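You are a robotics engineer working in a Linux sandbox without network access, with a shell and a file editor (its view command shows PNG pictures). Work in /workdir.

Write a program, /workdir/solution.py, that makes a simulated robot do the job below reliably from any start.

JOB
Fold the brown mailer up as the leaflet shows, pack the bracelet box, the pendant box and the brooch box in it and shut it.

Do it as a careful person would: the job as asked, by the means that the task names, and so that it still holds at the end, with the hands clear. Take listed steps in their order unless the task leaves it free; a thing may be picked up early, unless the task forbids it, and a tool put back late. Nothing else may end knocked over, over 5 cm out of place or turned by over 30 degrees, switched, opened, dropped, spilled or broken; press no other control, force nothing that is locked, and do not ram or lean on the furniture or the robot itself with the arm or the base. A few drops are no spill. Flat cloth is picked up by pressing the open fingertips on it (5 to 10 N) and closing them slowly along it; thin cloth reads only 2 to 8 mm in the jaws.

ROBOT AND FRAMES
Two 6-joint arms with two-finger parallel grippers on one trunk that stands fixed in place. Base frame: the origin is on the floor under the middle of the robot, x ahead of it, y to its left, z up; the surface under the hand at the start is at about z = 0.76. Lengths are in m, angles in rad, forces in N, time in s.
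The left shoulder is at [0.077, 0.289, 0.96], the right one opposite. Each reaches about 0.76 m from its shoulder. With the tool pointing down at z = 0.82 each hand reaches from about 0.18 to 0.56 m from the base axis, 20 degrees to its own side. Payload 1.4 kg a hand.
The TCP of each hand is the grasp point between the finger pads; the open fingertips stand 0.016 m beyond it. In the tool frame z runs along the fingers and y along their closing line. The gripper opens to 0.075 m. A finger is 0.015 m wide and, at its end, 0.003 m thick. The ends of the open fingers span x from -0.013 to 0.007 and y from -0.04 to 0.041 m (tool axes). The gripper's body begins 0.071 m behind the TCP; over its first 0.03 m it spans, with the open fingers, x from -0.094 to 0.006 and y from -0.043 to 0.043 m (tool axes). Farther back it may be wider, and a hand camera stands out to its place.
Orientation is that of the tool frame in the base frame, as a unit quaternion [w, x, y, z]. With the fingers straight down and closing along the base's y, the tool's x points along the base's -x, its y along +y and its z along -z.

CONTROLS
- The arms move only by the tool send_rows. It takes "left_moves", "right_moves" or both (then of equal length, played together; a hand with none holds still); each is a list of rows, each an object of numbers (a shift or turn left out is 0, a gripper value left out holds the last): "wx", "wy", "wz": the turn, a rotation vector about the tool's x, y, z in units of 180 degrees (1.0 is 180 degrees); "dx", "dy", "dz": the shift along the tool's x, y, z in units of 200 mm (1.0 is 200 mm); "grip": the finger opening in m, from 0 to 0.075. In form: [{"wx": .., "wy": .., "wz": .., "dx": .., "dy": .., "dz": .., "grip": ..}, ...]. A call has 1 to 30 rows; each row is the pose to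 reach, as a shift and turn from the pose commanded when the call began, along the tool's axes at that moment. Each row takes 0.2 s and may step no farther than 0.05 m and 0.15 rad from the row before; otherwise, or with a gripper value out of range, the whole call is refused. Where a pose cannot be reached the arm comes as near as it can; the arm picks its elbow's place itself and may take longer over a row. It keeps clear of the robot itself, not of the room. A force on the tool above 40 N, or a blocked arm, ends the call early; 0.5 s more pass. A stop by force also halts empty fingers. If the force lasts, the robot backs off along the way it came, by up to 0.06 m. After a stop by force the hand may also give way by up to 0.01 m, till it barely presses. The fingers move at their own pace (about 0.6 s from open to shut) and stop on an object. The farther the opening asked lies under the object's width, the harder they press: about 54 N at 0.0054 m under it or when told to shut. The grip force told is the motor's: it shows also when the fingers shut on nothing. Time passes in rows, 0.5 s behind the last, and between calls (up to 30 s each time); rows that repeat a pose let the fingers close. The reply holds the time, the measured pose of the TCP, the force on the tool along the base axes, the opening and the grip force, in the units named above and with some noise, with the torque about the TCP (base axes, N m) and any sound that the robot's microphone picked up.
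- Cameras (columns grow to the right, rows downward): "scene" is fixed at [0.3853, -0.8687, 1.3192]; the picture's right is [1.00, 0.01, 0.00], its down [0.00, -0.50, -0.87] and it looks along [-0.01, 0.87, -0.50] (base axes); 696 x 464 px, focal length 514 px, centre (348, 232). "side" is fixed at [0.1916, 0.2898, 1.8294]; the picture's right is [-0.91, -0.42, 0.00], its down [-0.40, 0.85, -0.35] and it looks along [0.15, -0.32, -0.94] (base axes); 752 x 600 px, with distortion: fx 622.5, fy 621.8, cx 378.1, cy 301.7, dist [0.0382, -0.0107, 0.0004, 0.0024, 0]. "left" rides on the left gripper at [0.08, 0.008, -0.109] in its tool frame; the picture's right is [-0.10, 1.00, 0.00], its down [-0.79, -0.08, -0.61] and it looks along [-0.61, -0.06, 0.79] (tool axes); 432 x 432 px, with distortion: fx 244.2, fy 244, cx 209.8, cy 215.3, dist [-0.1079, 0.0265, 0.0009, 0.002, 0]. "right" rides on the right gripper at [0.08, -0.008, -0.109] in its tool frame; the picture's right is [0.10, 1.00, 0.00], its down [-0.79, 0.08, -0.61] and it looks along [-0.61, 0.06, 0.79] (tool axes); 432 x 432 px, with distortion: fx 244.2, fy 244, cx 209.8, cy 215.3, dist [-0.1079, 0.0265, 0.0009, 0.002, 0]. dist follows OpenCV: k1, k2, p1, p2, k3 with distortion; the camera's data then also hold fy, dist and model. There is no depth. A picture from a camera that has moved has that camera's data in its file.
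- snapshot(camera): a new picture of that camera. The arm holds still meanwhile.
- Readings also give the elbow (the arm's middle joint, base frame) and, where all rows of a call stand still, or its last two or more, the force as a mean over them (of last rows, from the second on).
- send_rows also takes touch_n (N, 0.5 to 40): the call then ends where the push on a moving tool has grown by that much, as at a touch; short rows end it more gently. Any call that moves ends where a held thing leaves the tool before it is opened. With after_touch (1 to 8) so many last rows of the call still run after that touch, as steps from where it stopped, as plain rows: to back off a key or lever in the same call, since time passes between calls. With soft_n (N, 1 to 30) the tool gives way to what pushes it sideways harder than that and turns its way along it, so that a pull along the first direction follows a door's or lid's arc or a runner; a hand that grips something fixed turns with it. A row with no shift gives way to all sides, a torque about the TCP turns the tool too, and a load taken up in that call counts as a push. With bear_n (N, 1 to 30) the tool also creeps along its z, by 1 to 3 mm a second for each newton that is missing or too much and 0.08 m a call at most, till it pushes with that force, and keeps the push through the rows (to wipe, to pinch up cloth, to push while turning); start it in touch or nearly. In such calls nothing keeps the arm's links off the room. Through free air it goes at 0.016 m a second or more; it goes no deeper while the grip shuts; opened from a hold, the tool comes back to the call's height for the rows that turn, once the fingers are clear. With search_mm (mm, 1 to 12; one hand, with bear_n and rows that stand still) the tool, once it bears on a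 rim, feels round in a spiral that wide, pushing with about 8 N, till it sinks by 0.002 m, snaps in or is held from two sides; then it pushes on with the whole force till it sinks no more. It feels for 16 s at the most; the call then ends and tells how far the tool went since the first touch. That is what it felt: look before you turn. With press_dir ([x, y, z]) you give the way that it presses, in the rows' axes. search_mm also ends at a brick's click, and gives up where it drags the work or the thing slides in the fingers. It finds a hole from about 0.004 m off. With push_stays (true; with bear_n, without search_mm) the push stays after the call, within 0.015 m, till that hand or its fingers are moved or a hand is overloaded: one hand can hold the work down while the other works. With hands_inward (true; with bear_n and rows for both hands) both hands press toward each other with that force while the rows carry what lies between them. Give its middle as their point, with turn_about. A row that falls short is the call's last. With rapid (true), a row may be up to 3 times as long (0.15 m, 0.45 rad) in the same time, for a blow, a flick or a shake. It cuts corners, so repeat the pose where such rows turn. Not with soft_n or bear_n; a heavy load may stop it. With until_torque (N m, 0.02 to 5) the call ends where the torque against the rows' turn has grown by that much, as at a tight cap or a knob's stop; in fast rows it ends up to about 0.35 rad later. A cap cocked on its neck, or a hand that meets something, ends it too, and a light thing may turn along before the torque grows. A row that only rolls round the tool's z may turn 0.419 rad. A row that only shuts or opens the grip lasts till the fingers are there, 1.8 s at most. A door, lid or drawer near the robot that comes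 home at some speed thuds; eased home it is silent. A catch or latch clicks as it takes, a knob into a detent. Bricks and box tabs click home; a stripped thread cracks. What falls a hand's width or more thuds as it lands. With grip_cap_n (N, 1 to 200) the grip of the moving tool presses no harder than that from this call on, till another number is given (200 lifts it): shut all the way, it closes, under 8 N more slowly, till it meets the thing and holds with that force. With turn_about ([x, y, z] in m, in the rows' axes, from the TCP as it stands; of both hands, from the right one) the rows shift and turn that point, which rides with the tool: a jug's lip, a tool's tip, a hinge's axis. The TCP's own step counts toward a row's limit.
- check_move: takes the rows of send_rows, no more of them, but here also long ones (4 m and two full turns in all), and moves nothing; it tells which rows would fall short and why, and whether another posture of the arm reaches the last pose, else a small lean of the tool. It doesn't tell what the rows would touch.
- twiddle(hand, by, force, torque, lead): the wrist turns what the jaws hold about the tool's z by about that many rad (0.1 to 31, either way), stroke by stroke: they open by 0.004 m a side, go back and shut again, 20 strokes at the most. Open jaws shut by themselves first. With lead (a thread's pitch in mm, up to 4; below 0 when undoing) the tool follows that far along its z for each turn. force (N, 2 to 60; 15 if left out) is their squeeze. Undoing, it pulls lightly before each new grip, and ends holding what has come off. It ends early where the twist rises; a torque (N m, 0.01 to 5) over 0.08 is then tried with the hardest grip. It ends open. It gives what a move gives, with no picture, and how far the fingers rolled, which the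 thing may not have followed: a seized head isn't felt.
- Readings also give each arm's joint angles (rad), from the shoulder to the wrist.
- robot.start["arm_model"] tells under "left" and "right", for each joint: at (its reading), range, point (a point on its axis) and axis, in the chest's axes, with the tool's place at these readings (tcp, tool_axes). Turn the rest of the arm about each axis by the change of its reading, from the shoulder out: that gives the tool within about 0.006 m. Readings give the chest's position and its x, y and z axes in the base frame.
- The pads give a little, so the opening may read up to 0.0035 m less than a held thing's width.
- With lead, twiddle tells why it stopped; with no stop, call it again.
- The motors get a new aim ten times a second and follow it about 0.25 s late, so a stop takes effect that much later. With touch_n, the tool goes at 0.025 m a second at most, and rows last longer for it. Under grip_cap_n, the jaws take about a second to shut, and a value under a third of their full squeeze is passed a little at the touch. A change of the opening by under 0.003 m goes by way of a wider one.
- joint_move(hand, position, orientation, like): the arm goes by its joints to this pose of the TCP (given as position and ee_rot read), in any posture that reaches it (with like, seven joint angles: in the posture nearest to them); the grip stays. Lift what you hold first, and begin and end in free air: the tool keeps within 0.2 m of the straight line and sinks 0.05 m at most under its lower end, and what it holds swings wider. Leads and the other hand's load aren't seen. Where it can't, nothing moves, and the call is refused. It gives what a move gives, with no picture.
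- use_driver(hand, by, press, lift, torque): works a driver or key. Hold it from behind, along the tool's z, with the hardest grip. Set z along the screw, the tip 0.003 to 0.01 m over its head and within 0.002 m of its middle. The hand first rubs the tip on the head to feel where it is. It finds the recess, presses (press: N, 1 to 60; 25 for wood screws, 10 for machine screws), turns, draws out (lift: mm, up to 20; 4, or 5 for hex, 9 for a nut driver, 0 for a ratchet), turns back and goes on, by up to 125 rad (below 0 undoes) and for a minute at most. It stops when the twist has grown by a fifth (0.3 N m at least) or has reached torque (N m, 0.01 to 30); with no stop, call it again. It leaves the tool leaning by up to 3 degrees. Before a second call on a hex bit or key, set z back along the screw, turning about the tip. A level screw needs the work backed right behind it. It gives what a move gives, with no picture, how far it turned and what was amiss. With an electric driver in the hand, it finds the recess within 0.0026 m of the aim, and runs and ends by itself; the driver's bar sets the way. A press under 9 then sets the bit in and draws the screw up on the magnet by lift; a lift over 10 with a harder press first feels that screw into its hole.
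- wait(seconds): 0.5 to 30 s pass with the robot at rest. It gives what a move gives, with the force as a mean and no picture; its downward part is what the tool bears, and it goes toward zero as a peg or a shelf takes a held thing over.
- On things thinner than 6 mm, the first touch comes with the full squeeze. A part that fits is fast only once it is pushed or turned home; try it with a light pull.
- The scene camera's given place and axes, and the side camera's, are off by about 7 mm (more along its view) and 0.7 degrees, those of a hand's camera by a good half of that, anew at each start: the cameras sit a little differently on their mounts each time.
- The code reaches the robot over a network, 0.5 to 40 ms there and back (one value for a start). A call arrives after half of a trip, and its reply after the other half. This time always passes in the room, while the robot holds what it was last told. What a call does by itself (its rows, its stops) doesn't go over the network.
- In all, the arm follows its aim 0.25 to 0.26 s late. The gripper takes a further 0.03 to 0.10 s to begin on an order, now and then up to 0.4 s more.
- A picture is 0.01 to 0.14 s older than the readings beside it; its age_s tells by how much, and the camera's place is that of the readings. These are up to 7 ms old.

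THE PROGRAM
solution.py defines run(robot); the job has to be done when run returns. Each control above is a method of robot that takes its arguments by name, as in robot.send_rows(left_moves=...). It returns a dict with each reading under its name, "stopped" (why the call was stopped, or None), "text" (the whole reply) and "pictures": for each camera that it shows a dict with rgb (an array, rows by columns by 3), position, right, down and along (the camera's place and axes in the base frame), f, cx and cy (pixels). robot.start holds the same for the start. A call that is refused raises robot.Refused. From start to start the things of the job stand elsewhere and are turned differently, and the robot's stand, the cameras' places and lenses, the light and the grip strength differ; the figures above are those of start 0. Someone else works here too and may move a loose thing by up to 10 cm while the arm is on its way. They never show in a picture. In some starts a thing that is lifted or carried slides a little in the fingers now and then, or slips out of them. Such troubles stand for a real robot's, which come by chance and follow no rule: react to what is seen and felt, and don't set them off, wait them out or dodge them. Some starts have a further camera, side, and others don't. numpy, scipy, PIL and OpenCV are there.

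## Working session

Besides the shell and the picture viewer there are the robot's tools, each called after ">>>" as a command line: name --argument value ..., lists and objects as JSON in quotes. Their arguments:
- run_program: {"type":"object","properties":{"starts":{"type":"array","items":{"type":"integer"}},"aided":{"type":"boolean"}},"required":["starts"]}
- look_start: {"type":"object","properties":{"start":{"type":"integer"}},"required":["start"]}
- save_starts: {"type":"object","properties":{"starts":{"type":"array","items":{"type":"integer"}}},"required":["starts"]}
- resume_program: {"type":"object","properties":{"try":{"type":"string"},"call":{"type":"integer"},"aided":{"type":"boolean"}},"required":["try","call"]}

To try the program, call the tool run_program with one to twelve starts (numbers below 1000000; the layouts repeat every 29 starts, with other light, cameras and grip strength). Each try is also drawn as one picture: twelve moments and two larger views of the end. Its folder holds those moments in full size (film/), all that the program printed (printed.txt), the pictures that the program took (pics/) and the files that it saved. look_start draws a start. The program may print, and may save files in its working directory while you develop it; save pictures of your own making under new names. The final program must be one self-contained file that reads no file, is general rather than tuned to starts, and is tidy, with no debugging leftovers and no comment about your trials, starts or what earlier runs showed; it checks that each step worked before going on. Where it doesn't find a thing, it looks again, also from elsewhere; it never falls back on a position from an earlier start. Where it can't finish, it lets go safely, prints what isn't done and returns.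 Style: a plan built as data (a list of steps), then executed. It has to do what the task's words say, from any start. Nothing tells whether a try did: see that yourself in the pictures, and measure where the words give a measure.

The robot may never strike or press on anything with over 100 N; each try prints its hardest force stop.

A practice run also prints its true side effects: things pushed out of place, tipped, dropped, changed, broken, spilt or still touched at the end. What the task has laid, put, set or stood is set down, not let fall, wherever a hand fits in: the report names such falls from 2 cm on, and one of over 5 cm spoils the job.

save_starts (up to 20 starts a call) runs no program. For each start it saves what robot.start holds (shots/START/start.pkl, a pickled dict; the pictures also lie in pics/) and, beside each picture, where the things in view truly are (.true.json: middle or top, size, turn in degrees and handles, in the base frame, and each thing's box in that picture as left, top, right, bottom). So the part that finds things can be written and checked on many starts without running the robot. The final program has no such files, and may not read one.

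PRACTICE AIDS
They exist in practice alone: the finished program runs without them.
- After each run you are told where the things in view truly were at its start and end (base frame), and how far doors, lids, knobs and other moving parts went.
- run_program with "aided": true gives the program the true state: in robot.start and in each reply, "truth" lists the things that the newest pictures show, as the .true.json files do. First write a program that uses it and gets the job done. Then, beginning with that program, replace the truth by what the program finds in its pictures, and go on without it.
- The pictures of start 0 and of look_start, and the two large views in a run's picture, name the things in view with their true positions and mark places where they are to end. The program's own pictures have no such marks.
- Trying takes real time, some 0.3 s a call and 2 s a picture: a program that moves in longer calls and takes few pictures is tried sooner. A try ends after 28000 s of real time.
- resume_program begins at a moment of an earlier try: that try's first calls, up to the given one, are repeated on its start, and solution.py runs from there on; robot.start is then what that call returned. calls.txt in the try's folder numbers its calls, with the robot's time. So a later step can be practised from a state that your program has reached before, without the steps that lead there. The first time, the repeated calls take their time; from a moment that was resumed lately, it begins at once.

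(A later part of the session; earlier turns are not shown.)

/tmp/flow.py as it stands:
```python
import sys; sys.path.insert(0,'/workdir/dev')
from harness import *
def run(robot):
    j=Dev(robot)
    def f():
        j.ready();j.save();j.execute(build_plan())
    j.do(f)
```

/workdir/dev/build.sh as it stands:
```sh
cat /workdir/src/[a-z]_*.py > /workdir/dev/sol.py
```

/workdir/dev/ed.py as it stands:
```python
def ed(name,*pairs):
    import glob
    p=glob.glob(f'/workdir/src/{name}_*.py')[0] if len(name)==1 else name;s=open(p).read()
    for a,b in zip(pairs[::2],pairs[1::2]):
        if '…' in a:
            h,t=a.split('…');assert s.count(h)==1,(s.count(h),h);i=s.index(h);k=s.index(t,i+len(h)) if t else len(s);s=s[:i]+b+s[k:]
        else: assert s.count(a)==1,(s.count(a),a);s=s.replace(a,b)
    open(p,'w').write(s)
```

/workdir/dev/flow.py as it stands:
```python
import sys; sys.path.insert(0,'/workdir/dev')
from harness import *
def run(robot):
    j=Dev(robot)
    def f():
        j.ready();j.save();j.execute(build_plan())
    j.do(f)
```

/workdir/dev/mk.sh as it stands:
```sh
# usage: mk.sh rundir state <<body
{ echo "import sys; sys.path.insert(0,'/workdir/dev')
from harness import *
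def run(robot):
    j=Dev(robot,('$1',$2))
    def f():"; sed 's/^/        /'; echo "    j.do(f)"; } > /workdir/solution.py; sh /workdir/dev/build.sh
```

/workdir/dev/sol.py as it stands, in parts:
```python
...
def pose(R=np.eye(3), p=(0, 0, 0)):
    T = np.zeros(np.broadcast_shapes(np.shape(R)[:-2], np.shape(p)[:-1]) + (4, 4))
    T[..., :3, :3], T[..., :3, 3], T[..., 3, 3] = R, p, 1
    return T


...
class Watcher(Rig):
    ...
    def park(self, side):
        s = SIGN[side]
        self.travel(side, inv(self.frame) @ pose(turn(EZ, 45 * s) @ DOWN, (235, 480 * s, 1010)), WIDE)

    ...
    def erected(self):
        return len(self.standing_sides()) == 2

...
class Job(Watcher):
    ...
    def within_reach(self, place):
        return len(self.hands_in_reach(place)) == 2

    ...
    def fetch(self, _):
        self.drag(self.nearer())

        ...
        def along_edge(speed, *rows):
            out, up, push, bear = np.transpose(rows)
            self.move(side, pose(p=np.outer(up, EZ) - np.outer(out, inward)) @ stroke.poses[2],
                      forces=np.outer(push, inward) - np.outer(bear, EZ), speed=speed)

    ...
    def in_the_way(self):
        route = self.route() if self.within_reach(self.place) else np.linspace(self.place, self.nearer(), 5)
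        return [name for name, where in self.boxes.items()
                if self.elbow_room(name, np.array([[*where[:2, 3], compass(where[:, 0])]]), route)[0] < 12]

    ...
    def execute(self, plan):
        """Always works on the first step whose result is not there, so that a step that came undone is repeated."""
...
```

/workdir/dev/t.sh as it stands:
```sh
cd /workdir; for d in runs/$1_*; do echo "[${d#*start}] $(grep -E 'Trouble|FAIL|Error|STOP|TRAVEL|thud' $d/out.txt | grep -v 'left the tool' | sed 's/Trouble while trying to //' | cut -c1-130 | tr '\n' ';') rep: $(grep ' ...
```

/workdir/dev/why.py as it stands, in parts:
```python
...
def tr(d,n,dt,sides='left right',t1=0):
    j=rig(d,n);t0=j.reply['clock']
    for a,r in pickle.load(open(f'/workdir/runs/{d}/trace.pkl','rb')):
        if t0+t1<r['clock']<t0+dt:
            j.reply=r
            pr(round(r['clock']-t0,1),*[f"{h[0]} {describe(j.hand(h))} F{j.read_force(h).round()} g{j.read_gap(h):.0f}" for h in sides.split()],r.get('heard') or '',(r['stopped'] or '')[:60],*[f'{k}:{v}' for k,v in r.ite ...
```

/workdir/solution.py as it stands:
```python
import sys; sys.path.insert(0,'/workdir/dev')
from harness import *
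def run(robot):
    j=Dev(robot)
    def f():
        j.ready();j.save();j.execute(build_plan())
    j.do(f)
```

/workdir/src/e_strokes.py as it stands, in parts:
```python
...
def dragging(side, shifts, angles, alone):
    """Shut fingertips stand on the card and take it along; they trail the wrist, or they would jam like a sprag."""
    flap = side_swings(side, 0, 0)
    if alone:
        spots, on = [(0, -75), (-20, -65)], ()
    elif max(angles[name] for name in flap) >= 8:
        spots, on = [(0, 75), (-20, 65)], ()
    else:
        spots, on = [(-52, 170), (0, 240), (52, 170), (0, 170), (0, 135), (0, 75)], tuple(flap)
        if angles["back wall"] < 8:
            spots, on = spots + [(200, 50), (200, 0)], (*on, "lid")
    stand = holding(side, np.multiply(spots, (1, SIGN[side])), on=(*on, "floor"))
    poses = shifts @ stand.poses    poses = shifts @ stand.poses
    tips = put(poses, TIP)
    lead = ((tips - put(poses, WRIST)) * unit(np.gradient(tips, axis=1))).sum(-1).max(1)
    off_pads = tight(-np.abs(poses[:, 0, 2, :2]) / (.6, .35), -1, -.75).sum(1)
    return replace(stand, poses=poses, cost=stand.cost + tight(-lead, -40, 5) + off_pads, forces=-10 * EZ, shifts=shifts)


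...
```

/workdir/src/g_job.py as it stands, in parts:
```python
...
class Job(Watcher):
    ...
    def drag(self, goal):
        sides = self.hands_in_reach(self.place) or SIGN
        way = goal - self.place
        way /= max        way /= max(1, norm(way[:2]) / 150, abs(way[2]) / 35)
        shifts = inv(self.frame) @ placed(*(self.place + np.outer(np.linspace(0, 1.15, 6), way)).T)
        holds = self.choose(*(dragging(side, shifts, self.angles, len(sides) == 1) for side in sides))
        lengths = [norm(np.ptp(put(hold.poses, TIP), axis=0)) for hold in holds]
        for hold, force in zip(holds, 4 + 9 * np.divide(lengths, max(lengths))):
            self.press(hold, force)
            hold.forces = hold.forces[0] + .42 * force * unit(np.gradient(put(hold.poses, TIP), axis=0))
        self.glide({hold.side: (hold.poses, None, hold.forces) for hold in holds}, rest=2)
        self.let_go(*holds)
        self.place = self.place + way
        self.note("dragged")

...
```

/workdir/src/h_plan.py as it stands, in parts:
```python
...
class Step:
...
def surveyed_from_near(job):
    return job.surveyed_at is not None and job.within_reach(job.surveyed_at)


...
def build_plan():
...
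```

```bash
cd /workdir; sed -i 's/    poses = shifts @ stand.poses    poses = shifts @ stand.poses/    poses = shifts @ stand.poses/' src/e_strokes.py; sed -i 's|        way /= max        way /= max|        way /= max|' src/g_job.py; sh dev/build.sh; time python3 dev/try.py 15 > /tmp/d15.txt; grep -E '##|plan|Trouble|FAIL|==|Error' /tmp/d15.txt | cut -c1-170 | head -60
```

```text
== 0 t0 [347 391 74]
## move the boxes out of the way
  plan 0.00 3.53 r r48 l45 t-132 @[-271 -155    4] -> r5 l45 t-175 @[ 700 -160  764]
  plan 0.00 0.00 l r0 l38 t105 @[-42 163 239]
  plan 0.00 2.52 r r45 l58 t-150 @[-157 -138  161]
== 13 t28 [347 391 74]
## move the boxes out of the way
  plan 0.00 2.77 l r-47 l32 t133 @[ 172 -223    4] -> r125 l32 t-55 @[170 600 764]
  plan 0.00 0.00 l r0 l38 t105 @[-42 163 239]
  plan 0.00 2.52 r r45 l58 t-150 @[-157 -138  161]
== 27 t61 [347 391 74]
## draw the blank within reach of both hands
  plan 0.00 0.00 l r-140 l0 t-180 @[-41 -71   3]
  plan 0.00 0.81 l r-30 l28 t105 @[-13 121 228]
  plan 0.00 0.39 r r0 l48 t-120 @[ -91 -171  205]
== 36 t83 [290 252 53]
## move the boxes out of the way
  plan 0.00 1.98 l r-120 l45 t60 @[ 124 -337    4] -> r125 l45 t-55 @[350 620 764]
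  plan 0.00 0.81 l r-30 l28 t105 @[-13 121 228]
  plan 0.00 0.39 r r0 l48 t-120 @[ -91 -171  205]
== 50 t118 [290 252 53]
## measure the blank from near by
  plan 0.00 0.81 l r-30 l28 t105 @[-13 121 228]
  plan 0.00 0.39 r r0 l48 t-120 @[ -91 -171  205]
== 53 t127 [290 252 53]
  plan 0.03 0.82 l r-52 l15 t-47 @[ 66 128   3] | r r-97 l15 t-167 @[ -15 -108    3]
  plan 0.00 0.00 l r0 l38 t105 @[-42 163 239]
  plan 0.00 0.00 r r-0 l38 t-105 @[ -43 -162  240]
== 66 t155 [392 142 22]
## lift a lid wing
  plan 0.10 0.58 r r-90 l40 t-160 @[170   0   4] | l r1 l12 t149 @[216 140   3]
  plan 0.00 0.00 l r0 l38 t105 @[-42 163 239]
  plan 0.00 0.00 r r-0 l38 t-105 @[ -43 -162  240]
== 83 t193 [392 142 22] llw=28
## raise the back wall
  plan 0.00 1.16 r r135 l28 t180 @[-28   0   4] | l r6 l62 t101 @[214 146  28]
  plan 0.00 0.00 l r0 l38 t105 @[-42 163 239]
  plan 0.00 0.00 r r-0 l38 t-105 @[ -43 -162  240]
== 102 t243 [392 142 22] bw=87 l=-15 lbe=-40 llw=0 rbe=-40
  plan 0.00 0.36 l r84 l0 t-180 @[-21 173   3] | r r84 l28 t-126 @[  48 -175    4]
  plan 0.00 0.14 l r-0 l38 t120 @[-76 147 235]
  plan 0.00 0.00 r r-0 l38 t-105 @[ -43 -162  240]
== 115 t270 [447 160 -3]
## raise the front wall
  plan 0.04 0.76 r r90 l28 t-100 @[ 30 -50   4] | l r90 l6 t-180 @[-118   35    3]
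  plan 0.00 0.14 l r-0 l38 t120 @[-76 147 235]
  plan 0.00 0.00 r r-0 l38 t-105 @[ -43 -162  240]
== 135 t320 [447 160 -3] fw=92 lfe=-30 rfe=-30
## fold the left ears in
  plan 0.64 1.27 r r90 l15 t-140 @[   0 -145    3] | l r60 l36 t120 @[125 127  19] | l r40 l36 t120 @[-119  137   24]
  plan 0.00 0.14 l r-0 l38 t120 @[-76 147 235]
  plan 0.00 0.00 r r-0 l38 t-105 @[ -43 -162  240]
== 153 t364 [447 160 -3] lfe=88 lbe=88
## fold the right ears in
  plan 0.02 0.28 l r90 l0 t-180 @[  0 145   3] | r r-60 l40 t-100 @[ 125 -127   19] | r r-40 l36 t-120 @[-119 -137   24]
  plan 0.00 0.14 l r-0 l38 t120 @[-76 147 235]
  plan 0.00 0.00 r r-0 l38 t-105 @[ -43 -162  240]
== 171 t408 [447 160 -3] rfe=88 rbe=88
## raise the left side
  plan 0.00 0.32 r r0 l28 t-140 @[  0 -30   4] | l r1 l12 t149 @[ -6 236   3]
real	1m10.559s
user	1m5.128s
sys	0m3.362s
```

```bash
cd /workdir/dev; cat > e_tmp.py <<'E'
from ed import ed
ed('h','''        Step("move the boxes out of the way", Job…        Step("lift a lid wing"''','''        Step("clear a way for the blank", Job.clear_way, "", lambda job: is_near(job) or not job.in_the_way(),
             tries=4, vital=False),
        Step("draw the blank within reach of both hands", Job.fetch, "", is_near),
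        Step("measure the blank from near by", Job.survey_again, "", surveyed_from_near, tries=2),
        Step("move the boxes out of the way", Job.clear_way, "", lambda job: job.erected() or not job.in_the_way(),
             tries=10, vital=False),
''','''def wing_can_be_gripped''','''def is_near(job):
    return surveyed_from_near(job) or job.within_reach(job.place)


def wing_can_be_gripped''')
E
python3 e_tmp.py; cd ..; sh dev/build.sh; sed -n '/^def build_plan/,/raise the back/p' src/h_plan.py; cd dev; python3 -c "import sol; print(len(sol.build_plan()))"
```

```text
def build_plan():
    plan = [
        Step("clear a way for the blank", Job.clear_way, "", lambda job: is_near(job) or not job.in_the_way(),
             tries=4, vital=False),
        Step("draw the blank within reach of both hands", Job.fetch, "", is_near),
        Step("measure the blank from near by", Job.survey_again, "", surveyed_from_near, tries=2),
        Step("move the boxes out of the way", Job.clear_way, "", lambda job: job.erected() or not job.in_the_way(),
             tries=10, vital=False),
        Step("lift a lid wing", Job.crease_wing, "left", wing_can_be_gripped, FOR_BACK, ("left lid wing",)),
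        Step("raise the back wall", Job.back_wall, "left", bent(72, 110, "back wall"), FOR_BACK,
24
```

>>> run_program --starts '[334,363,392,421]' --aided true

```text
start 334: the program ran to its end; ended at 205 s after 123 calls; force stops 0; side effects: none; picture: runs/093_start334/film.png
truly, at the start (base frame, m): brown mailer middle [0.347, 0.391, 0.761], turned -16.0 degrees; bracelet box middle [0.42, 0.087, 0.769], turned -58.0 degrees; brown mailer inside top [0.348, 0.395, 0.763], turned -16.0 degrees; pendant box middle [0.633, 0.147, 0.769], turned -82.0 degrees; brooch box middle [0.61, 0.493, 0.769], turned -153.0 degrees; brown mailer front wall middle [0.319, 0.293, 0.761], turned to 0.0 degrees (shut 90.0, open 0.0); brown mailer left outer wall middle [0.209, 0.431, 0.761], turned to 0.0 degrees (shut 90.0, open 0.0); brown mailer back wall middle [0.376, 0.489, 0.761], turned to -0.0 degrees (shut 90.0, open 0.0); brown mailer left front ear middle [0.19, 0.332, 0.761], turned to -0.0 degrees (shut 90.0, open 0.0); brown mailer right outer wall middle [0.486, 0.35, 0.761], turned to 0.0 degrees (shut 90.0, open 0.0); brown mailer left wall top middle [0.172, 0.442, 0.761], turned to 0.0 degrees (shut 90.0, open 0.0); brown mailer right front ear middle [0.449, 0.256, 0.761], turned to -0.0 degrees (shut 90.0, open 0.0); brown mailer left back ear middle [0.246, 0.525, 0.761], turned to 0.0 degrees (shut 90.0, open 0.0); brown mailer right back ear middle [0.505, 0.45, 0.761], turned to 0.0 degrees (shut 90.0, open 0.0); brown mailer right wall top middle [0.523, 0.34, 0.761], turned to 0.0 degrees (shut 90.0, open 0.0); brown mailer left inner wall middle [0.135, 0.453, 0.761], turned to 0.0 degrees (shut 90.0, open 0.0)
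truly, at the end (base frame, m): brown mailer middle [0.3, 0.283, 0.761], turned -32.0 degrees; bracelet box middle [0.646, -0.092, 0.769], turned -174.0 degrees; brown mailer inside top [0.302, 0.287, 0.763], turned -32.0 degrees; pendant box middle [0.633, 0.147, 0.769], turned -82.0 degrees; brooch box middle [0.626, 0.483, 0.769], turned 155.0 degrees; brown mailer right front ear middle [0.362, 0.127, 0.762], turned to 0.0 degrees (shut 90.0, open 0.0); brown mailer left outer wall middle [0.177, 0.359, 0.762], turned to 0.0 degrees (shut 90.0, open 0.0); brown mailer left wall top middle [0.144, 0.379, 0.762], turned to -0.0 degrees (shut 90.0, open 0.0); brown mailer right wall top middle [0.455, 0.188, 0.762], turned to 0.0 degrees (shut 90.0, open 0.0); brown mailer right outer wall middle [0.422, 0.208, 0.762], turned to 0.0 degrees (shut 90.0, open 0.0); brown mailer left inner wall middle [0.111, 0.399, 0.762], turned to 0.0 degrees (shut 90.0, open 0.0); brown mailer right inner wall middle [0.488, 0.168, 0.762], turned to 0.0 degrees (shut 90.0, open 0.0); brown mailer left back ear middle [0.237, 0.44, 0.762], turned to 0.3 degrees (shut 90.0, open 0.0); brown mailer left front ear middle [0.132, 0.268, 0.762], turned to 0.2 degrees (shut 90.0, open 0.0); brown mailer front wall middle [0.246, 0.197, 0.762], turned to 0.2 degrees (shut 90.0, open 0.0); brown mailer back wall middle [0.353, 0.37, 0.762], turned to 0.0 degrees (shut 90.0, open 0.0)
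truly, parts that move: brown mailer front wall turns from 90 (shut) to 0 (open) degrees: 0 at the start, 0 to 0.2 on the way, 0.2 at the end; brown mailer left outer wall turns from 90 (shut) to 0 (open) degrees: 0 at the start, 0 to 0.1 on the way, 0 at the end; brown mailer back wall turns from 90 (shut) to 0 (open) degrees: -0 at the start, -0 to -0 on the way, 0 at the end; brown mailer left front ear turns from 90 (shut) to 0 (open) degrees: -0 at the start, -0 to 0.3 on the way, 0.2 at the end; brown mailer right outer wall turns from 90 (shut) to 0 (open) degrees: 0 at the start, 0 to 0 on the way, 0 at the end; brown mailer left wall top turns from 90 (shut) to 0 (open) degrees: 0 at the start, -0.1 to 0 on the way, -0 at the end; brown mailer right front ear turns from 90 (shut) to 0 (open) degrees: -0 at the start, -0 to -0 on the way, 0 at the end; brown mailer left back ear turns from 90 (shut) to 0 (open) degrees: 0 at the start, 0 to 0.3 on the way, 0.3 at the end

start 363: the program ran to its end; ended at 777 s after 458 calls; force stops 0; side effects: none; picture: runs/093_start363/film.png
truly, at the start (base frame, m): brown mailer middle [0.347, 0.391, 0.761], turned -16.0 degrees; bracelet box middle [0.42, 0.087, 0.769], turned -58.0 degrees; brown mailer inside top [0.348, 0.395, 0.763], turned -16.0 degrees; pendant box middle [0.633, 0.147, 0.769], turned -82.0 degrees; brooch box middle [0.61, 0.493, 0.769], turned -153.0 degrees; brown mailer front wall middle [0.319, 0.293, 0.761], turned to 0.0 degrees (shut 90.0, open 0.0); brown mailer left front ear middle [0.19, 0.332, 0.761], turned to -0.0 degrees (shut 90.0, open 0.0); brown mailer left outer wall middle [0.209, 0.431, 0.761], turned to 0.0 degrees (shut 90.0, open 0.0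); brown mailer left wall top middle [0.172, 0.442, 0.761], turned to 0.0 degrees (shut 90.0, open 0.0); brown mailer left inner wall middle [0.135, 0.453, 0.761], turned to 0.0 degrees (shut 90.0, open 0.0); brown mailer back wall middle [0.376, 0.489, 0.761], turned to -0.0 degrees (shut 90.0, open 0.0); brown mailer left back ear middle [0.246, 0.525, 0.761], turned to 0.0 degrees (shut 90.0, open 0.0); brown mailer right front ear middle [0.449, 0.256, 0.761], turned to -0.0 degrees (shut 90.0, open 0.0); brown mailer right outer wall middle [0.486, 0.35, 0.761], turned to 0.0 degrees (shut 90.0, open 0.0); brown mailer right wall top middle [0.523, 0.34, 0.761], turned to 0.0 degrees (shut 90.0, open 0.0); brown mailer right back ear middle [0.505, 0.45, 0.761], turned to 0.0 degrees (shut 90.0, open 0.0)
truly, at the end (base frame, m): brown mailer middle [0.374, 0.133, 0.762], turned -68.0 degrees; bracelet box middle [0.655, -0.095, 0.769], turned -160.0 degrees; brown mailer inside top [0.378, 0.135, 0.763], turned -68.0 degrees; pendant box middle [0.329, 0.622, 0.769], turned -48.0 degrees; brooch box middle [0.642, 0.436, 0.769], turned -156.0 degrees; brown mailer left wall top middle [0.305, 0.302, 0.762], turned to 0.5 degrees (shut 90.0, open 0.0); brown mailer left outer wall middle [0.319, 0.266, 0.762], turned to -0.0 degrees (shut 90.0, open 0.0); brown mailer right wall top middle [0.443, -0.036, 0.762], turned to 0.5 degrees (shut 90.0, open 0.0); brown mailer right outer wall middle [0.428, 0.0, 0.762], turned to -0.0 degrees (shut 90.0, open 0.0); brown mailer left front ear middle [0.23, 0.22, 0.762], turned to 0.1 degrees (shut 90.0, open 0.0); brown mailer left inner wall middle [0.29, 0.338, 0.762], turned to -0.0 degrees (shut 90.0, open 0.0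); brown mailer right inner wall middle [0.458, -0.072, 0.762], turned to -0.0 degrees (shut 90.0, open 0.0); brown mailer right front ear middle [0.332, -0.03, 0.762], turned to 0.1 degrees (shut 90.0, open 0.0); brown mailer left back ear middle [0.416, 0.296, 0.762], turned to 0.3 degrees (shut 90.0, open 0.0); brown mailer right back ear middle [0.518, 0.046, 0.762], turned to 0.2 degrees (shut 90.0, open 0.0); brown mailer front wall middle [0.28, 0.095, 0.762], turned to 0.1 degrees (shut 90.0, open 0.0)
truly, parts that move: brown mailer front wall turns from 90 (shut) to 0 (open) degrees: 0 at the start, 0 to 0.2 on the way, 0.1 at the end; brown mailer left front ear turns from 90 (shut) to 0 (open) degrees: -0 at the start, -0 to 0.3 on the way, 0.1 at the end; brown mailer left outer wall turns from 90 (shut) to 0 (open) degrees: 0 at the start, -0.1 to 0.1 on the way, -0 at the end; brown mailer left wall top turns from 90 (shut) to 0 (open) degrees: 0 at the start, -0.1 to 0.5 on the way, 0.5 at the end; brown mailer left inner wall turns from 90 (shut) to 0 (open) degrees: 0 at the start, 0 to 0 on the way, -0 at the end; brown mailer back wall turns from 90 (shut) to 0 (open) degrees: -0 at the start, -0 to -0 on the way, -0 at the end; brown mailer left back ear turns from 90 (shut) to 0 (open) degrees: 0 at the start, 0 to 0.3 on the way, 0.3 at the end; brown mailer right front ear turns from 90 (shut) to 0 (open) degrees: -0 at the start, -0 to 0.2 on the way, 0.1 at the end

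start 392: the program ran to its end; ended at 213 s after 128 calls; force stops 0; side effects: none; picture: runs/093_start392/film.png
truly, at the start (base frame, m): brown mailer middle [0.347, 0.391, 0.761], turned -16.0 degrees; bracelet box middle [0.42, 0.087, 0.769], turned -58.0 degrees; brown mailer inside top [0.348, 0.395, 0.763], turned -16.0 degrees; pendant box middle [0.633, 0.147, 0.769], turned -82.0 degrees; brooch box middle [0.61, 0.493, 0.769], turned -153.0 degrees; brown mailer front wall middle [0.319, 0.293, 0.761], turned to 0.0 degrees (shut 90.0, open 0.0); brown mailer left front ear middle [0.19, 0.332, 0.761], turned to -0.0 degrees (shut 90.0, open 0.0); brown mailer left outer wall middle [0.209, 0.431, 0.761], turned to 0.0 degrees (shut 90.0, open 0.0); brown mailer right front ear middle [0.449, 0.256, 0.761], turned to -0.0 degrees (shut 90.0, open 0.0); brown mailer left wall top middle [0.172, 0.442, 0.761], turned to 0.0 degrees (shut 90.0, open 0.0); brown mailer right outer wall middle [0.486, 0.35, 0.761], turned to 0.0 degrees (shut 90.0, open 0.0); brown mailer back wall middle [0.376, 0.489, 0.761], turned to -0.0 degrees (shut 90.0, open 0.0); brown mailer left inner wall middle [0.135, 0.453, 0.761], turned to 0.0 degrees (shut 90.0, open 0.0); brown mailer left back ear middle [0.246, 0.525, 0.761], turned to 0.0 degrees (shut 90.0, open 0.0); brown mailer right wall top middle [0.523, 0.34, 0.761], turned to 0.0 degrees (shut 90.0, open 0.0); brown mailer right back ear middle [0.505, 0.45, 0.761], turned to 0.0 degrees (shut 90.0, open 0.0)
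truly, at the end (base frame, m): brown mailer middle [0.301, 0.281, 0.761], turned -31.0 degrees; bracelet box middle [0.658, -0.095, 0.769], turned -160.0 degrees; brown mailer inside top [0.303, 0.284, 0.763], turned -31.0 degrees; pendant box middle [0.633, 0.147, 0.769], turned -82.0 degrees; brooch box middle [0.628, 0.482, 0.769], turned 155.0 degrees; brown mailer right front ear middle [0.364, 0.125, 0.762], turned to 0.0 degrees (shut 90.0, open 0.0); brown mailer left outer wall middle [0.178, 0.356, 0.762], turned to 0.0 degrees (shut 90.0, open 0.0); brown mailer right outer wall middle [0.424, 0.206, 0.762], turned to 0.0 degrees (shut 90.0, open 0.0); brown mailer right wall top middle [0.457, 0.186, 0.762], turned to 0.0 degrees (shut 90.0, open 0.0); brown mailer left wall top middle [0.145, 0.376, 0.762], turned to -0.0 degrees (shut 90.0, open 0.0); brown mailer right inner wall middle [0.49, 0.166, 0.762], turned to 0.0 degrees (shut 90.0, open 0.0); brown mailer left front ear middle [0.133, 0.265, 0.762], turned to 0.2 degrees (shut 90.0, open 0.0); brown mailer front wall middle [0.248, 0.194, 0.762], turned to 0.2 degrees (shut 90.0, open 0.0); brown mailer left inner wall middle [0.112, 0.396, 0.762], turned to 0.0 degrees (shut 90.0, open 0.0); brown mailer left back ear middle [0.238, 0.437, 0.762], turned to 0.2 degrees (shut 90.0, open 0.0); brown mailer back wall middle [0.354, 0.368, 0.762], turned to 0.0 degrees (shut 90.0, open 0.0)
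truly, parts that move: brown mailer front wall turns from 90 (shut) to 0 (open) degrees: 0 at the start, 0 to 0.3 on the way, 0.2 at the end; brown mailer left front ear turns from 90 (shut) to 0 (open) degrees: -0 at the start, -0 to 0.3 on the way, 0.2 at the end; brown mailer left outer wall turns from 90 (shut) to 0 (open) degrees: 0 at the start, 0 to 0.1 on the way, 0 at the end; brown mailer right front ear turns from 90 (shut) to 0 (open) degrees: -0 at the start, -0 to -0 on the way, 0 at the end; brown mailer left wall top turns from 90 (shut) to 0 (open) degrees: 0 at the start, -0.1 to 0 on the way, -0 at the end; brown mailer right outer wall turns from 90 (shut) to 0 (open) degrees: 0 at the start, 0 to 0 on the way, 0 at the end; brown mailer back wall turns from 90 (shut) to 0 (open) degrees: -0 at the start, -0 to -0 on the way, 0 at the end; brown mailer left inner wall turns from 90 (shut) to 0 (open) degrees: 0 at the start, -0.1 to 0 on the way, 0 at the end

start 421: the program ran to its end; ended at 216 s after 130 calls; force stops 0; side effects: none; picture: runs/093_start421/film.png
truly, at the start (base frame, m): brown mailer middle [0.347, 0.391, 0.761], turned -16.0 degrees; bracelet box middle [0.42, 0.087, 0.769], turned -58.0 degrees; brown mailer inside top [0.348, 0.395, 0.763], turned -16.0 degrees; pendant box middle [0.633, 0.147, 0.769], turned -82.0 degrees; brooch box middle [0.61, 0.493, 0.769], turned -153.0 degrees; brown mailer left back ear middle [0.246, 0.525, 0.761], turned to 0.0 degrees (shut 90.0, open 0.0); brown mailer back wall middle [0.376, 0.489, 0.761], turned to -0.0 degrees (shut 90.0, open 0.0); brown mailer left outer wall middle [0.209, 0.431, 0.761], turned to 0.0 degrees (shut 90.0, open 0.0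); brown mailer left wall top middle [0.172, 0.442, 0.761], turned to 0.0 degrees (shut 90.0, open 0.0); brown mailer left inner wall middle [0.135, 0.453, 0.761], turned to 0.0 degrees (shut 90.0, open 0.0); brown mailer left lid wing middle [0.285, 0.621, 0.761], turned to 0.0 degrees (shut 90.0, open 0.0); brown mailer left front ear middle [0.19, 0.332, 0.761], turned to -0.0 degrees (shut 90.0, open 0.0); brown mailer front wall middle [0.319, 0.293, 0.761], turned to 0.0 degrees (shut 90.0, open 0.0); brown mailer lid middle [0.404, 0.585, 0.761], turned to -0.0 degrees (shut 90.0, open 0.0); brown mailer right back ear middle [0.505, 0.45, 0.761], turned to 0.0 degrees (shut 90.0, open 0.0); brown mailer right outer wall middle [0.486, 0.35, 0.761], turned to 0.0 degrees (shut 90.0, open 0.0)
truly, at the end (base frame, m): brown mailer middle [0.303, 0.272, 0.762], turned -31.0 degrees; bracelet box middle [0.658, -0.116, 0.769], turned -145.0 degrees; brown mailer inside top [0.305, 0.275, 0.763], turned -31.0 degrees; pendant box middle [0.633, 0.147, 0.769], turned -82.0 degrees; brooch box middle [0.627, 0.482, 0.769], turned 155.0 degrees; brown mailer right front ear middle [0.367, 0.116, 0.762], turned to 0.1 degrees (shut 90.0, open 0.0); brown mailer right outer wall middle [0.427, 0.198, 0.762], turned to 0.0 degrees (shut 90.0, open 0.0); brown mailer right wall top middle [0.46, 0.178, 0.762], turned to 0.0 degrees (shut 90.0, open 0.0); brown mailer left outer wall middle [0.18, 0.346, 0.762], turned to 0.1 degrees (shut 90.0, open 0.0); brown mailer right inner wall middle [0.493, 0.158, 0.762], turned to 0.0 degrees (shut 90.0, open 0.0); brown mailer left wall top middle [0.146, 0.366, 0.762], turned to -0.1 degrees (shut 90.0, open 0.0); brown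 mailer left back ear middle [0.239, 0.428, 0.762], turned to 0.3 degrees (shut 90.0, open 0.0); brown mailer front wall middle [0.251, 0.185, 0.762], turned to 0.2 degrees (shut 90.0, open 0.0); brown mailer left inner wall middle [0.113, 0.386, 0.762], turned to -0.1 degrees (shut 90.0, open 0.0); brown mailer left front ear middle [0.136, 0.255, 0.762], turned to 0.3 degrees (shut 90.0, open 0.0); brown mailer back wall middle [0.356, 0.36, 0.762], turned to -0.0 degrees (shut 90.0, open 0.0)
truly, parts that move: brown mailer left back ear turns from 90 (shut) to 0 (open) degrees: 0 at the start, 0 to 0.3 on the way, 0.3 at the end; brown mailer back wall turns from 90 (shut) to 0 (open) degrees: -0 at the start, -0 to -0 on the way, -0 at the end; brown mailer left outer wall turns from 90 (shut) to 0 (open) degrees: 0 at the start, 0 to 0.1 on the way, 0.1 at the end; brown mailer left wall top turns from 90 (shut) to 0 (open) degrees: 0 at the start, -0.1 to 0 on the way, -0.1 at the end; brown mailer left inner wall turns from 90 (shut) to 0 (open) degrees: 0 at the start, -0.1 to 0 on the way, -0.1 at the end; brown mailer left lid wing turns from 90 (shut) to 0 (open) degrees: 0 at the start, 0 to 0 on the way, 0 at the end; brown mailer left front ear turns from 90 (shut) to 0 (open) degrees: -0 at the start, -0 to 0.3 on the way, 0.3 at the end; brown mailer front wall turns from 90 (shut) to 0 (open) degrees: 0 at the start, 0 to 0.2 on the way, 0.2 at the end
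```

```bash
cd /workdir; sh dev/t.sh 093
```

```text
[334] draw the blank within reach of both hands: an arm was stopped: out of reach.;draw the blank within reach of both hands: an arm was stopped: out of reach.;draw the blank within reach of both hands: an arm was stopped: out of reach.;draw the blank within reach of both hands: an arm was stopped: out of reach.;draw the blank within reach of both hands: an arm was stopped: out of reach.;draw the blank within reach of both hands: an arm was stopped: out of reach.;FAILED 123 could not draw the blank within reach of both hands ['execute']; rep:  2 draw the blank within reach of both hands; 
[363] clear a way for the blank: the brooch box is no longer where it was.;draw the blank within reach of both hands: an arm was stopped: out of reach.;draw the blank within reach of both hands: an arm was stopped: out of reach.;draw the blank within reach of both hands: an arm was stopped: out of reach.;draw the blank within reach of both hands: an arm was stopped: out of reach.;draw the blank within reach of both hands: an arm was stopped: out of reach.;draw the blank within reach of both hands: an arm was stopped: out of reach.;FAILED 457 could not lift a lid wing ['execute']; rep:  2 clear a way for the blank; 2 draw the blank within reach of both hands; 2 lift a lid wing off[0 1.8 0]; 
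[392] draw the blank within reach of both hands: an arm was stopped: out of reach.;draw the blank within reach of both hands: an arm was stopped: out of reach.;draw the blank within reach of both hands: an arm was stopped: out of reach.;draw the blank within reach of both hands: an arm was stopped: out of reach.;draw the blank within reach of both hands: an arm was stopped: out of reach.;draw the blank within reach of both hands: an arm was stopped: out of reach.;FAILED 127 could not draw the blank within reach of both hands ['execute']; rep:  2 clear a way for the blank; 4 draw the blank within reach of both hands; 
[421] draw the blank within reach of both hands: an arm was stopped: out of reach.;draw the blank within reach of both hands: an arm was stopped: out of reach.;draw the blank within reach of both hands: an arm was stopped: out of reach.;draw the blank within reach of both hands: an arm was stopped: out of reach.;draw the blank within reach of both hands: an arm was stopped: out of reach.;draw the blank within reach of both hands: an arm was stopped: out of reach.;FAILED 128 could not draw the blank within reach of both hands ['execute']; rep:  2 clear a way for the blank; 3 draw the blank within reach of both hands; 
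```

```bash
cd /workdir; cut -c1-200 runs/093_start334/out.txt | sed -n '8,60p'; echo; cut -c1-170 runs/093_start363/out.txt | grep -v 'l38 t' | sed -n '38,110p'
```

```text
== 9 t10 [350 387 74]
9 ## clear a way for the blank
  plan 0.00 3.91 r r48 l32 t-132 @[-278 -162    4] -> r5 l32 t-175 @[ 626 -101  764]
spot brac True [-4 -1] 0
11 moved [0.4 0.7] -0
14 grip r tip[-279 -162 4] F[0 0 0] gap 40.3 lag[-0.5 -1.2 -0.2]
18 grip down r tip[-386 -408 13] F[0 -1 -3] gap 40.3 lag[4.4 -6 8.5]
  plan 0.00 0.00 l r0 l38 t105 @[-42 163 240]
  plan 0.04 2.41 r r30 l58 t-150 @[-163 -132  159]
== 25 t39 [349 387 74]
25 ## clear a way for the blank off[0.4 -1 0]
  plan 0.00 3.54 l r-47 l45 t133 @[ 175 -223    4] -> r-25 l45 t155 @[630 480 764]
spot broo True [-1 -3] 1
28 moved [-0.1 -0.8] 1
31 grip l tip[175 -223 4] F[0 0 0] gap 52.1 lag[0 0.5 0.5]
35 grip down l tip[168 -243 5] F[0 0 0] gap 52.1 lag[-0.4 0.2 1.3] off[0.3 -1 0]
  plan 0.00 0.00 l r0 l38 t105 @[-42 163 240]
  plan 0.01 2.38 r r30 l58 t-150 @[-163 -132  159]
== 42 t79 [350 386 74]
42 ## draw the blank within reach of both hands
  plan 0.00 0.00 l r-140 l0 t-180 @[-41 -71   3]
Trouble while trying to draw the blank within reach of both hands: an arm was stopped: out of reach.
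  plan 0.00 0.10 l r0 l38 t105 @[-42 163 240]
  plan 0.00 2.67 r r30 l58 t-150 @[-163 -132  159]
== 59 t106 [334 349 68]
59 ## draw the blank within reach of both hands bw=1.0
  plan 0.00 0.05 l r-139 l15 t-104 @[-38 -74   3]
Trouble while trying to draw the blank within reach of both hands: an arm was stopped: out of reach.
  plan 0.00 0.42 l r0 l28 t120 @[-59 118 261]
  plan 0.00 1.84 r r-30 l48 t-150 @[-152  -92  205]
SEEN [-1 1 0] 0.95 ?liw
== 66 t120 [333 350 68]
66 ## draw the blank within reach of both hands off[-0.1 -1.5 -0.1]
  plan 0.00 0.05 l r-140 l0 t-180 @[-38 -74   3]
Trouble while trying to draw the blank within reach of both hands: an arm was stopped: out of reach.
  plan 0.00 0.50 l r15 l28 t120 @[-60 111 264]
  plan 0.00 1.82 r r15 l48 t-150 @[-149 -114  196]
SEEN [-2 1 0] 0.91 ?liw
== 83 t147 [322 329 65]
83 ## draw the blank within reach of both hands off[0.3 -2 -0.1]
  plan 0.00 0.07 l r-49 l15 t156 @[-32 -76   3]
Trouble while trying to draw the blank within reach of both hands: an arm was stopped: out of reach.
  plan 0.06 0.51 l r0 l28 t120 @[-59 118 261]
  plan 0.00 1.72 r r30 l58 t-135 @[-133 -170  159]
SEEN [-1 0 0] 0.91 ?liw
== 99 t168 [308 294 60]
99 ## draw the blank within reach of both hands
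  plan 0.00 0.09 l r-138 l15 t-143 @[-21 -77   3]
Trouble while trying to draw the blank within reach of both hands: an arm was stopped: out of reach.
  plan 0.18 0.94 l r-15 l38 t105 @[-23 143 209]
  plan 0.00 0.93 r r-15 l48 t-135 @[-127 -135  205]
SEEN [-1 0 0] 0.85 ?liw
== 106 t181 [308 294 60]

  plan 0.29 0.65 l r-30 l28 t105 @[-30 143 258]
  plan 0.00 1.66 r r0 l48 t-150 @[-150 -107  198]
SEEN [2 0 0] 0.89 ?lfe ?liw
== 83 t138 [316 299 62]
83 ## draw the blank within reach of both hands bw=0.9 off[-1 1.3 0]
  plan 0.00 0.02 l r-93 l0 t-180 @[-24 -77   3]
Trouble while trying to draw the blank within reach of both hands: an arm was stopped: out of reach.
  plan 0.02 0.95 r r15 l48 t-135 @[-122 -149  198]
SEEN [1 0 0] 0.83 ?lfe ?liw ?rfe
== 101 t161 [305 273 58]
101 ## draw the blank within reach of both hands bw=0.0
  plan 0.00 0.08 l r-92 l15 t178 @[-16 -77   3]
Trouble while trying to draw the blank within reach of both hands: an arm was stopped: out of reach.
  plan 0.00 0.97 r r15 l48 t-135 @[-122 -149  198]
SEEN [1 0 0] 0.82 ?lfe ?liw
== 108 t172 [305 272 58]
108 ## draw the blank within reach of both hands
  plan 0.00 0.06 l r-92 l15 t158 @[-15 -77   3]
Trouble while trying to draw the blank within reach of both hands: an arm was stopped: out of reach.
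  plan 0.00 1.13 l r-45 l28 t105 @[-12 124 227]
  plan 0.00 0.94 r r-30 l48 t-135 @[-125 -130  211]
SEEN [1 0 0] 0.90 ?lfe
== 126 t195 [297 255 56]
126 ## measure the blank from near by off[-0.4 1.1 -0.1]
190 misses [0.1 0.2 0.2 0.2 0.2 0.2 0.3 0.3 0.3 0.3 0.3 0.4 0.4 0.4 0.4 0.4 0.4 0.4 0.5 0.5 0.5 0.5 0.6 0.6 0.6 0.6 0.7 0.8 0.8 0.8] scene 0.88 off[1 0 -0.1]
  plan 0.02 0.82 l r-30 l28 t105 @[-16 120 228]
SEEN [1 -1 0] 0.89 ?lfe ?liw
== 195 t307 [296 254 56]
195 ## move the boxes out of the way off[0.7 1.3 -0.1]
  plan 0.00 2.16 l r-123 l45 t57 @[  98 -343    4] -> r-40 l45 t140 @[330 620 764]
spot pend True [0 -3] 1
198 moved [-2.2 3.6] 1 fw=0.9 bw=1.0 l=-1.6 off[0.6 1 0]
201 grip l tip[ 95 -342 5] F[0 0 -1] gap 55.6 lag[0.5 -0.2 1.4] off[0.6 1 0]
205 grip down l tip[323 175 6] F[0 0 -1] gap 55.4 lag[0.2 0.7 2.1] bw=0.0 l=-0.0 off[0.7 1.3 -0.1]
  plan 0.00 0.81 l r-30 l28 t105 @[-16 120 228]
SEEN [0 -1 0] 0.90 ?lfe ?liw
== 212 t345 [296 254 56]
  plan 0.00 1.31 l r-53 l15 t152 @[190  -9   3] | r r-53 l28 t152 @[ -25 -105    4]
228 dragged off[13.3 -1.4 5.4]
== 233 t382 [385 127 28]
  plan 0.00 0.25 l r44 l0 t-180 @[-51 172   3] | r r-46 l15 t159 @[  45 -170    3]
248 dragged l=-1.2 off[1.5 2.4 0.7]
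== 253 t413 [373 126 23]
253 ## lift a lid wing l=0.0 off[-0.2 1.4 -0.1]
  plan 0.00 0.33 r r-90 l40 t180 @[170   0   4] | l r-0 l6 t90 @[216 140   3]
270 nick -0.1 llw=0.9 off[2.6 2.4 0]
271 lack [-2.5 0.2] llw=-0.0 off[2.6 2.4 0]
272 pry l tip[215 113 60] F[0 0 1] lag[-1.1 -13.4 7.2] off[2.6 2.3 0]
273 creased l tip[215 101 70] F[-1 0 0] lag[-0.8 -7.5 3.3] off[2.6 2.3 0]
276 off off[1.9 2.4 -0.1]
== 281 t463 [375 127 23]
281 ## lift a lid wing off[0 1.8 0]
  plan 0.01 0.52 r r-90 l40 t-160 @[170   0   4] | l r-0 l6 t90 @[216 140   3]
301 nick -0.3 llw=1.0 off[3.9 2.6 0.2]
302 lack [0.6 -3.2] llw=-0.0 off[3.9 2.6 0.2]
303 pry l tip[215 111 60] F[0 0 1] lag[-1 -13.5 7.1] off[3.9 2.6 0.2]
304 creased l tip[216 99 70] F[1 0 0] lag[0.3 -7.8 4.3] off[3.9 2.6 0.2]
307 off off[2.6 2.4 0.2]
== 312 t518 [377 128 23]
312 ## lift a lid wing off[0 1.8 0]
  plan 0.00 0.46 r r-90 l40 t180 @[170   0   4] | l r-0 l6 t90 @[216 140   3]
333 nick -0.3 llw=0.9 off[4 3 0.1]
334 lack [1.3 -4.4] llw=-0.0 off[4 3 0.1]
335 lack [1.1 -1.4] off[4 3 0.1]
337 pry l tip[215 111 60] F[0 1 1] lag[-0.6 -13.5 7.1] off[4 3 0.1]
338 creased l tip[215 99 69] F[0 0 0] lag[-0.5 -8.2 2.6] off[4 3 0.1]
341 off off[2.8 2.8 0]
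== 346 t574 [379 131 23]
346 ## lift a lid wing fw=0.1 off[0.3 1.5 0]
  plan 0.00 0.48 r r135 l40 t-160 @[170   0   4] | l r-0 l6 t90 @[216 140   3]
366 nick -0.6 llw=1.1 off[3.5 2.2 0.1]
367 lack [0.2 -4.6] llw=-0.0 off[3.5 2.2 0.1]
368 pry l tip[214 110 59] F[0 0 1] lag[-1.5 -14 6.4] off[3.5 2.2 0.1]
```

```bash
cd /workdir/dev; python3 - <<'E' | cut -c1-420 | tail -9
from why import *
tr('093_start334',42,19)
E
cat > e_tmp.py <<'E'
from ed import ed
ed('g','''        stroke = replace(stroke, poses=pose(p=height * EZ + (2 + 6 * self.whim) * inward) @ stroke.poses)
''','''        deeper = 2 + 6 * min(self.whim, .5)
        stroke = replace(stroke, poses=pose(p=height * EZ + deeper * inward) @ stroke.poses)
''','''        along_edge(20, (5, 3, 0, 0), (5, 0, 0, 1.5), (0, 0, 2.5, 2), (0, 0, 7, 2))''',
'''        along_edge(20, (deeper + 8, 6, 0, 0), (deeper + 8, 0, 0, 1.5), (0, 0, 2.5, 2), (0, 0, 7, 2))''',
'''    def fetch(self, _):
''','''    def fetch(self, _):
        for side in SIGN:
            self.park(side)
''')
E
python3 e_tmp.py; cd ..; sh dev/mk.sh 093_start363 253 <<E
j.execute(build_plan())
E
```

```text
7.3 l r-135 l0 t-157 @[-1 -74 9] F[0 0 -1] g0 r r30 l58 t-150 @[-164 -132 161] F[-1 1 0] g74
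8.5 l r-135 l0 t-152 @[ 0 -75 3] F[0 0 0] g0 r r30 l58 t-150 @[-164 -132 161] F[-1 0 0] g74
9.6 l r-135 l0 t-153 @[ 0 -75 2] F[0 -1 -2] g0 r r30 l58 t-150 @[-164 -132 161] F[0 0 0] g74
10.7 l r-135 l0 t-154 @[ 0 -75 2] F[1 0 -7] g0 r r30 l58 t-150 @[-164 -132 161] F[-1 0 0] g74
11.8 l r-135 l0 t-46 @[ 0 -75 1] F[ 1 0 -10] g0 r r30 l58 t-150 @[-164 -132 161] F[0 0 0] g74
12.9 l r-135 l0 t10 @[-1 -74 1] F[ 0 1 -12] g0 r r30 l58 t-150 @[-164 -132 161] F[-1 0 0] g74
16.0 l r-144 l1 t164 @[-71 -69 3] F[1 -1 -1] g0 r r30 l58 t-150 @[-164 -132 161] F[-1 1 0] g74
16.7 l r-144 l1 t165 @[-72 -69 3] F[0 -1 0] g0 r r30 l58 t-150 @[-164 -132 161] F[-1 0 0] g74
18.2 l r-144 l1 t158 @[-71 -71 2] F[0 0 -2] g12 r r30 l58 t-150 @[-164 -132 161] F[0 0 0] g74
```

```bash
cd /workdir; cp dev/flow.py solution.py; sh dev/build.sh; cd dev; python3 -c "import sol"
```

```text
(no output)
```

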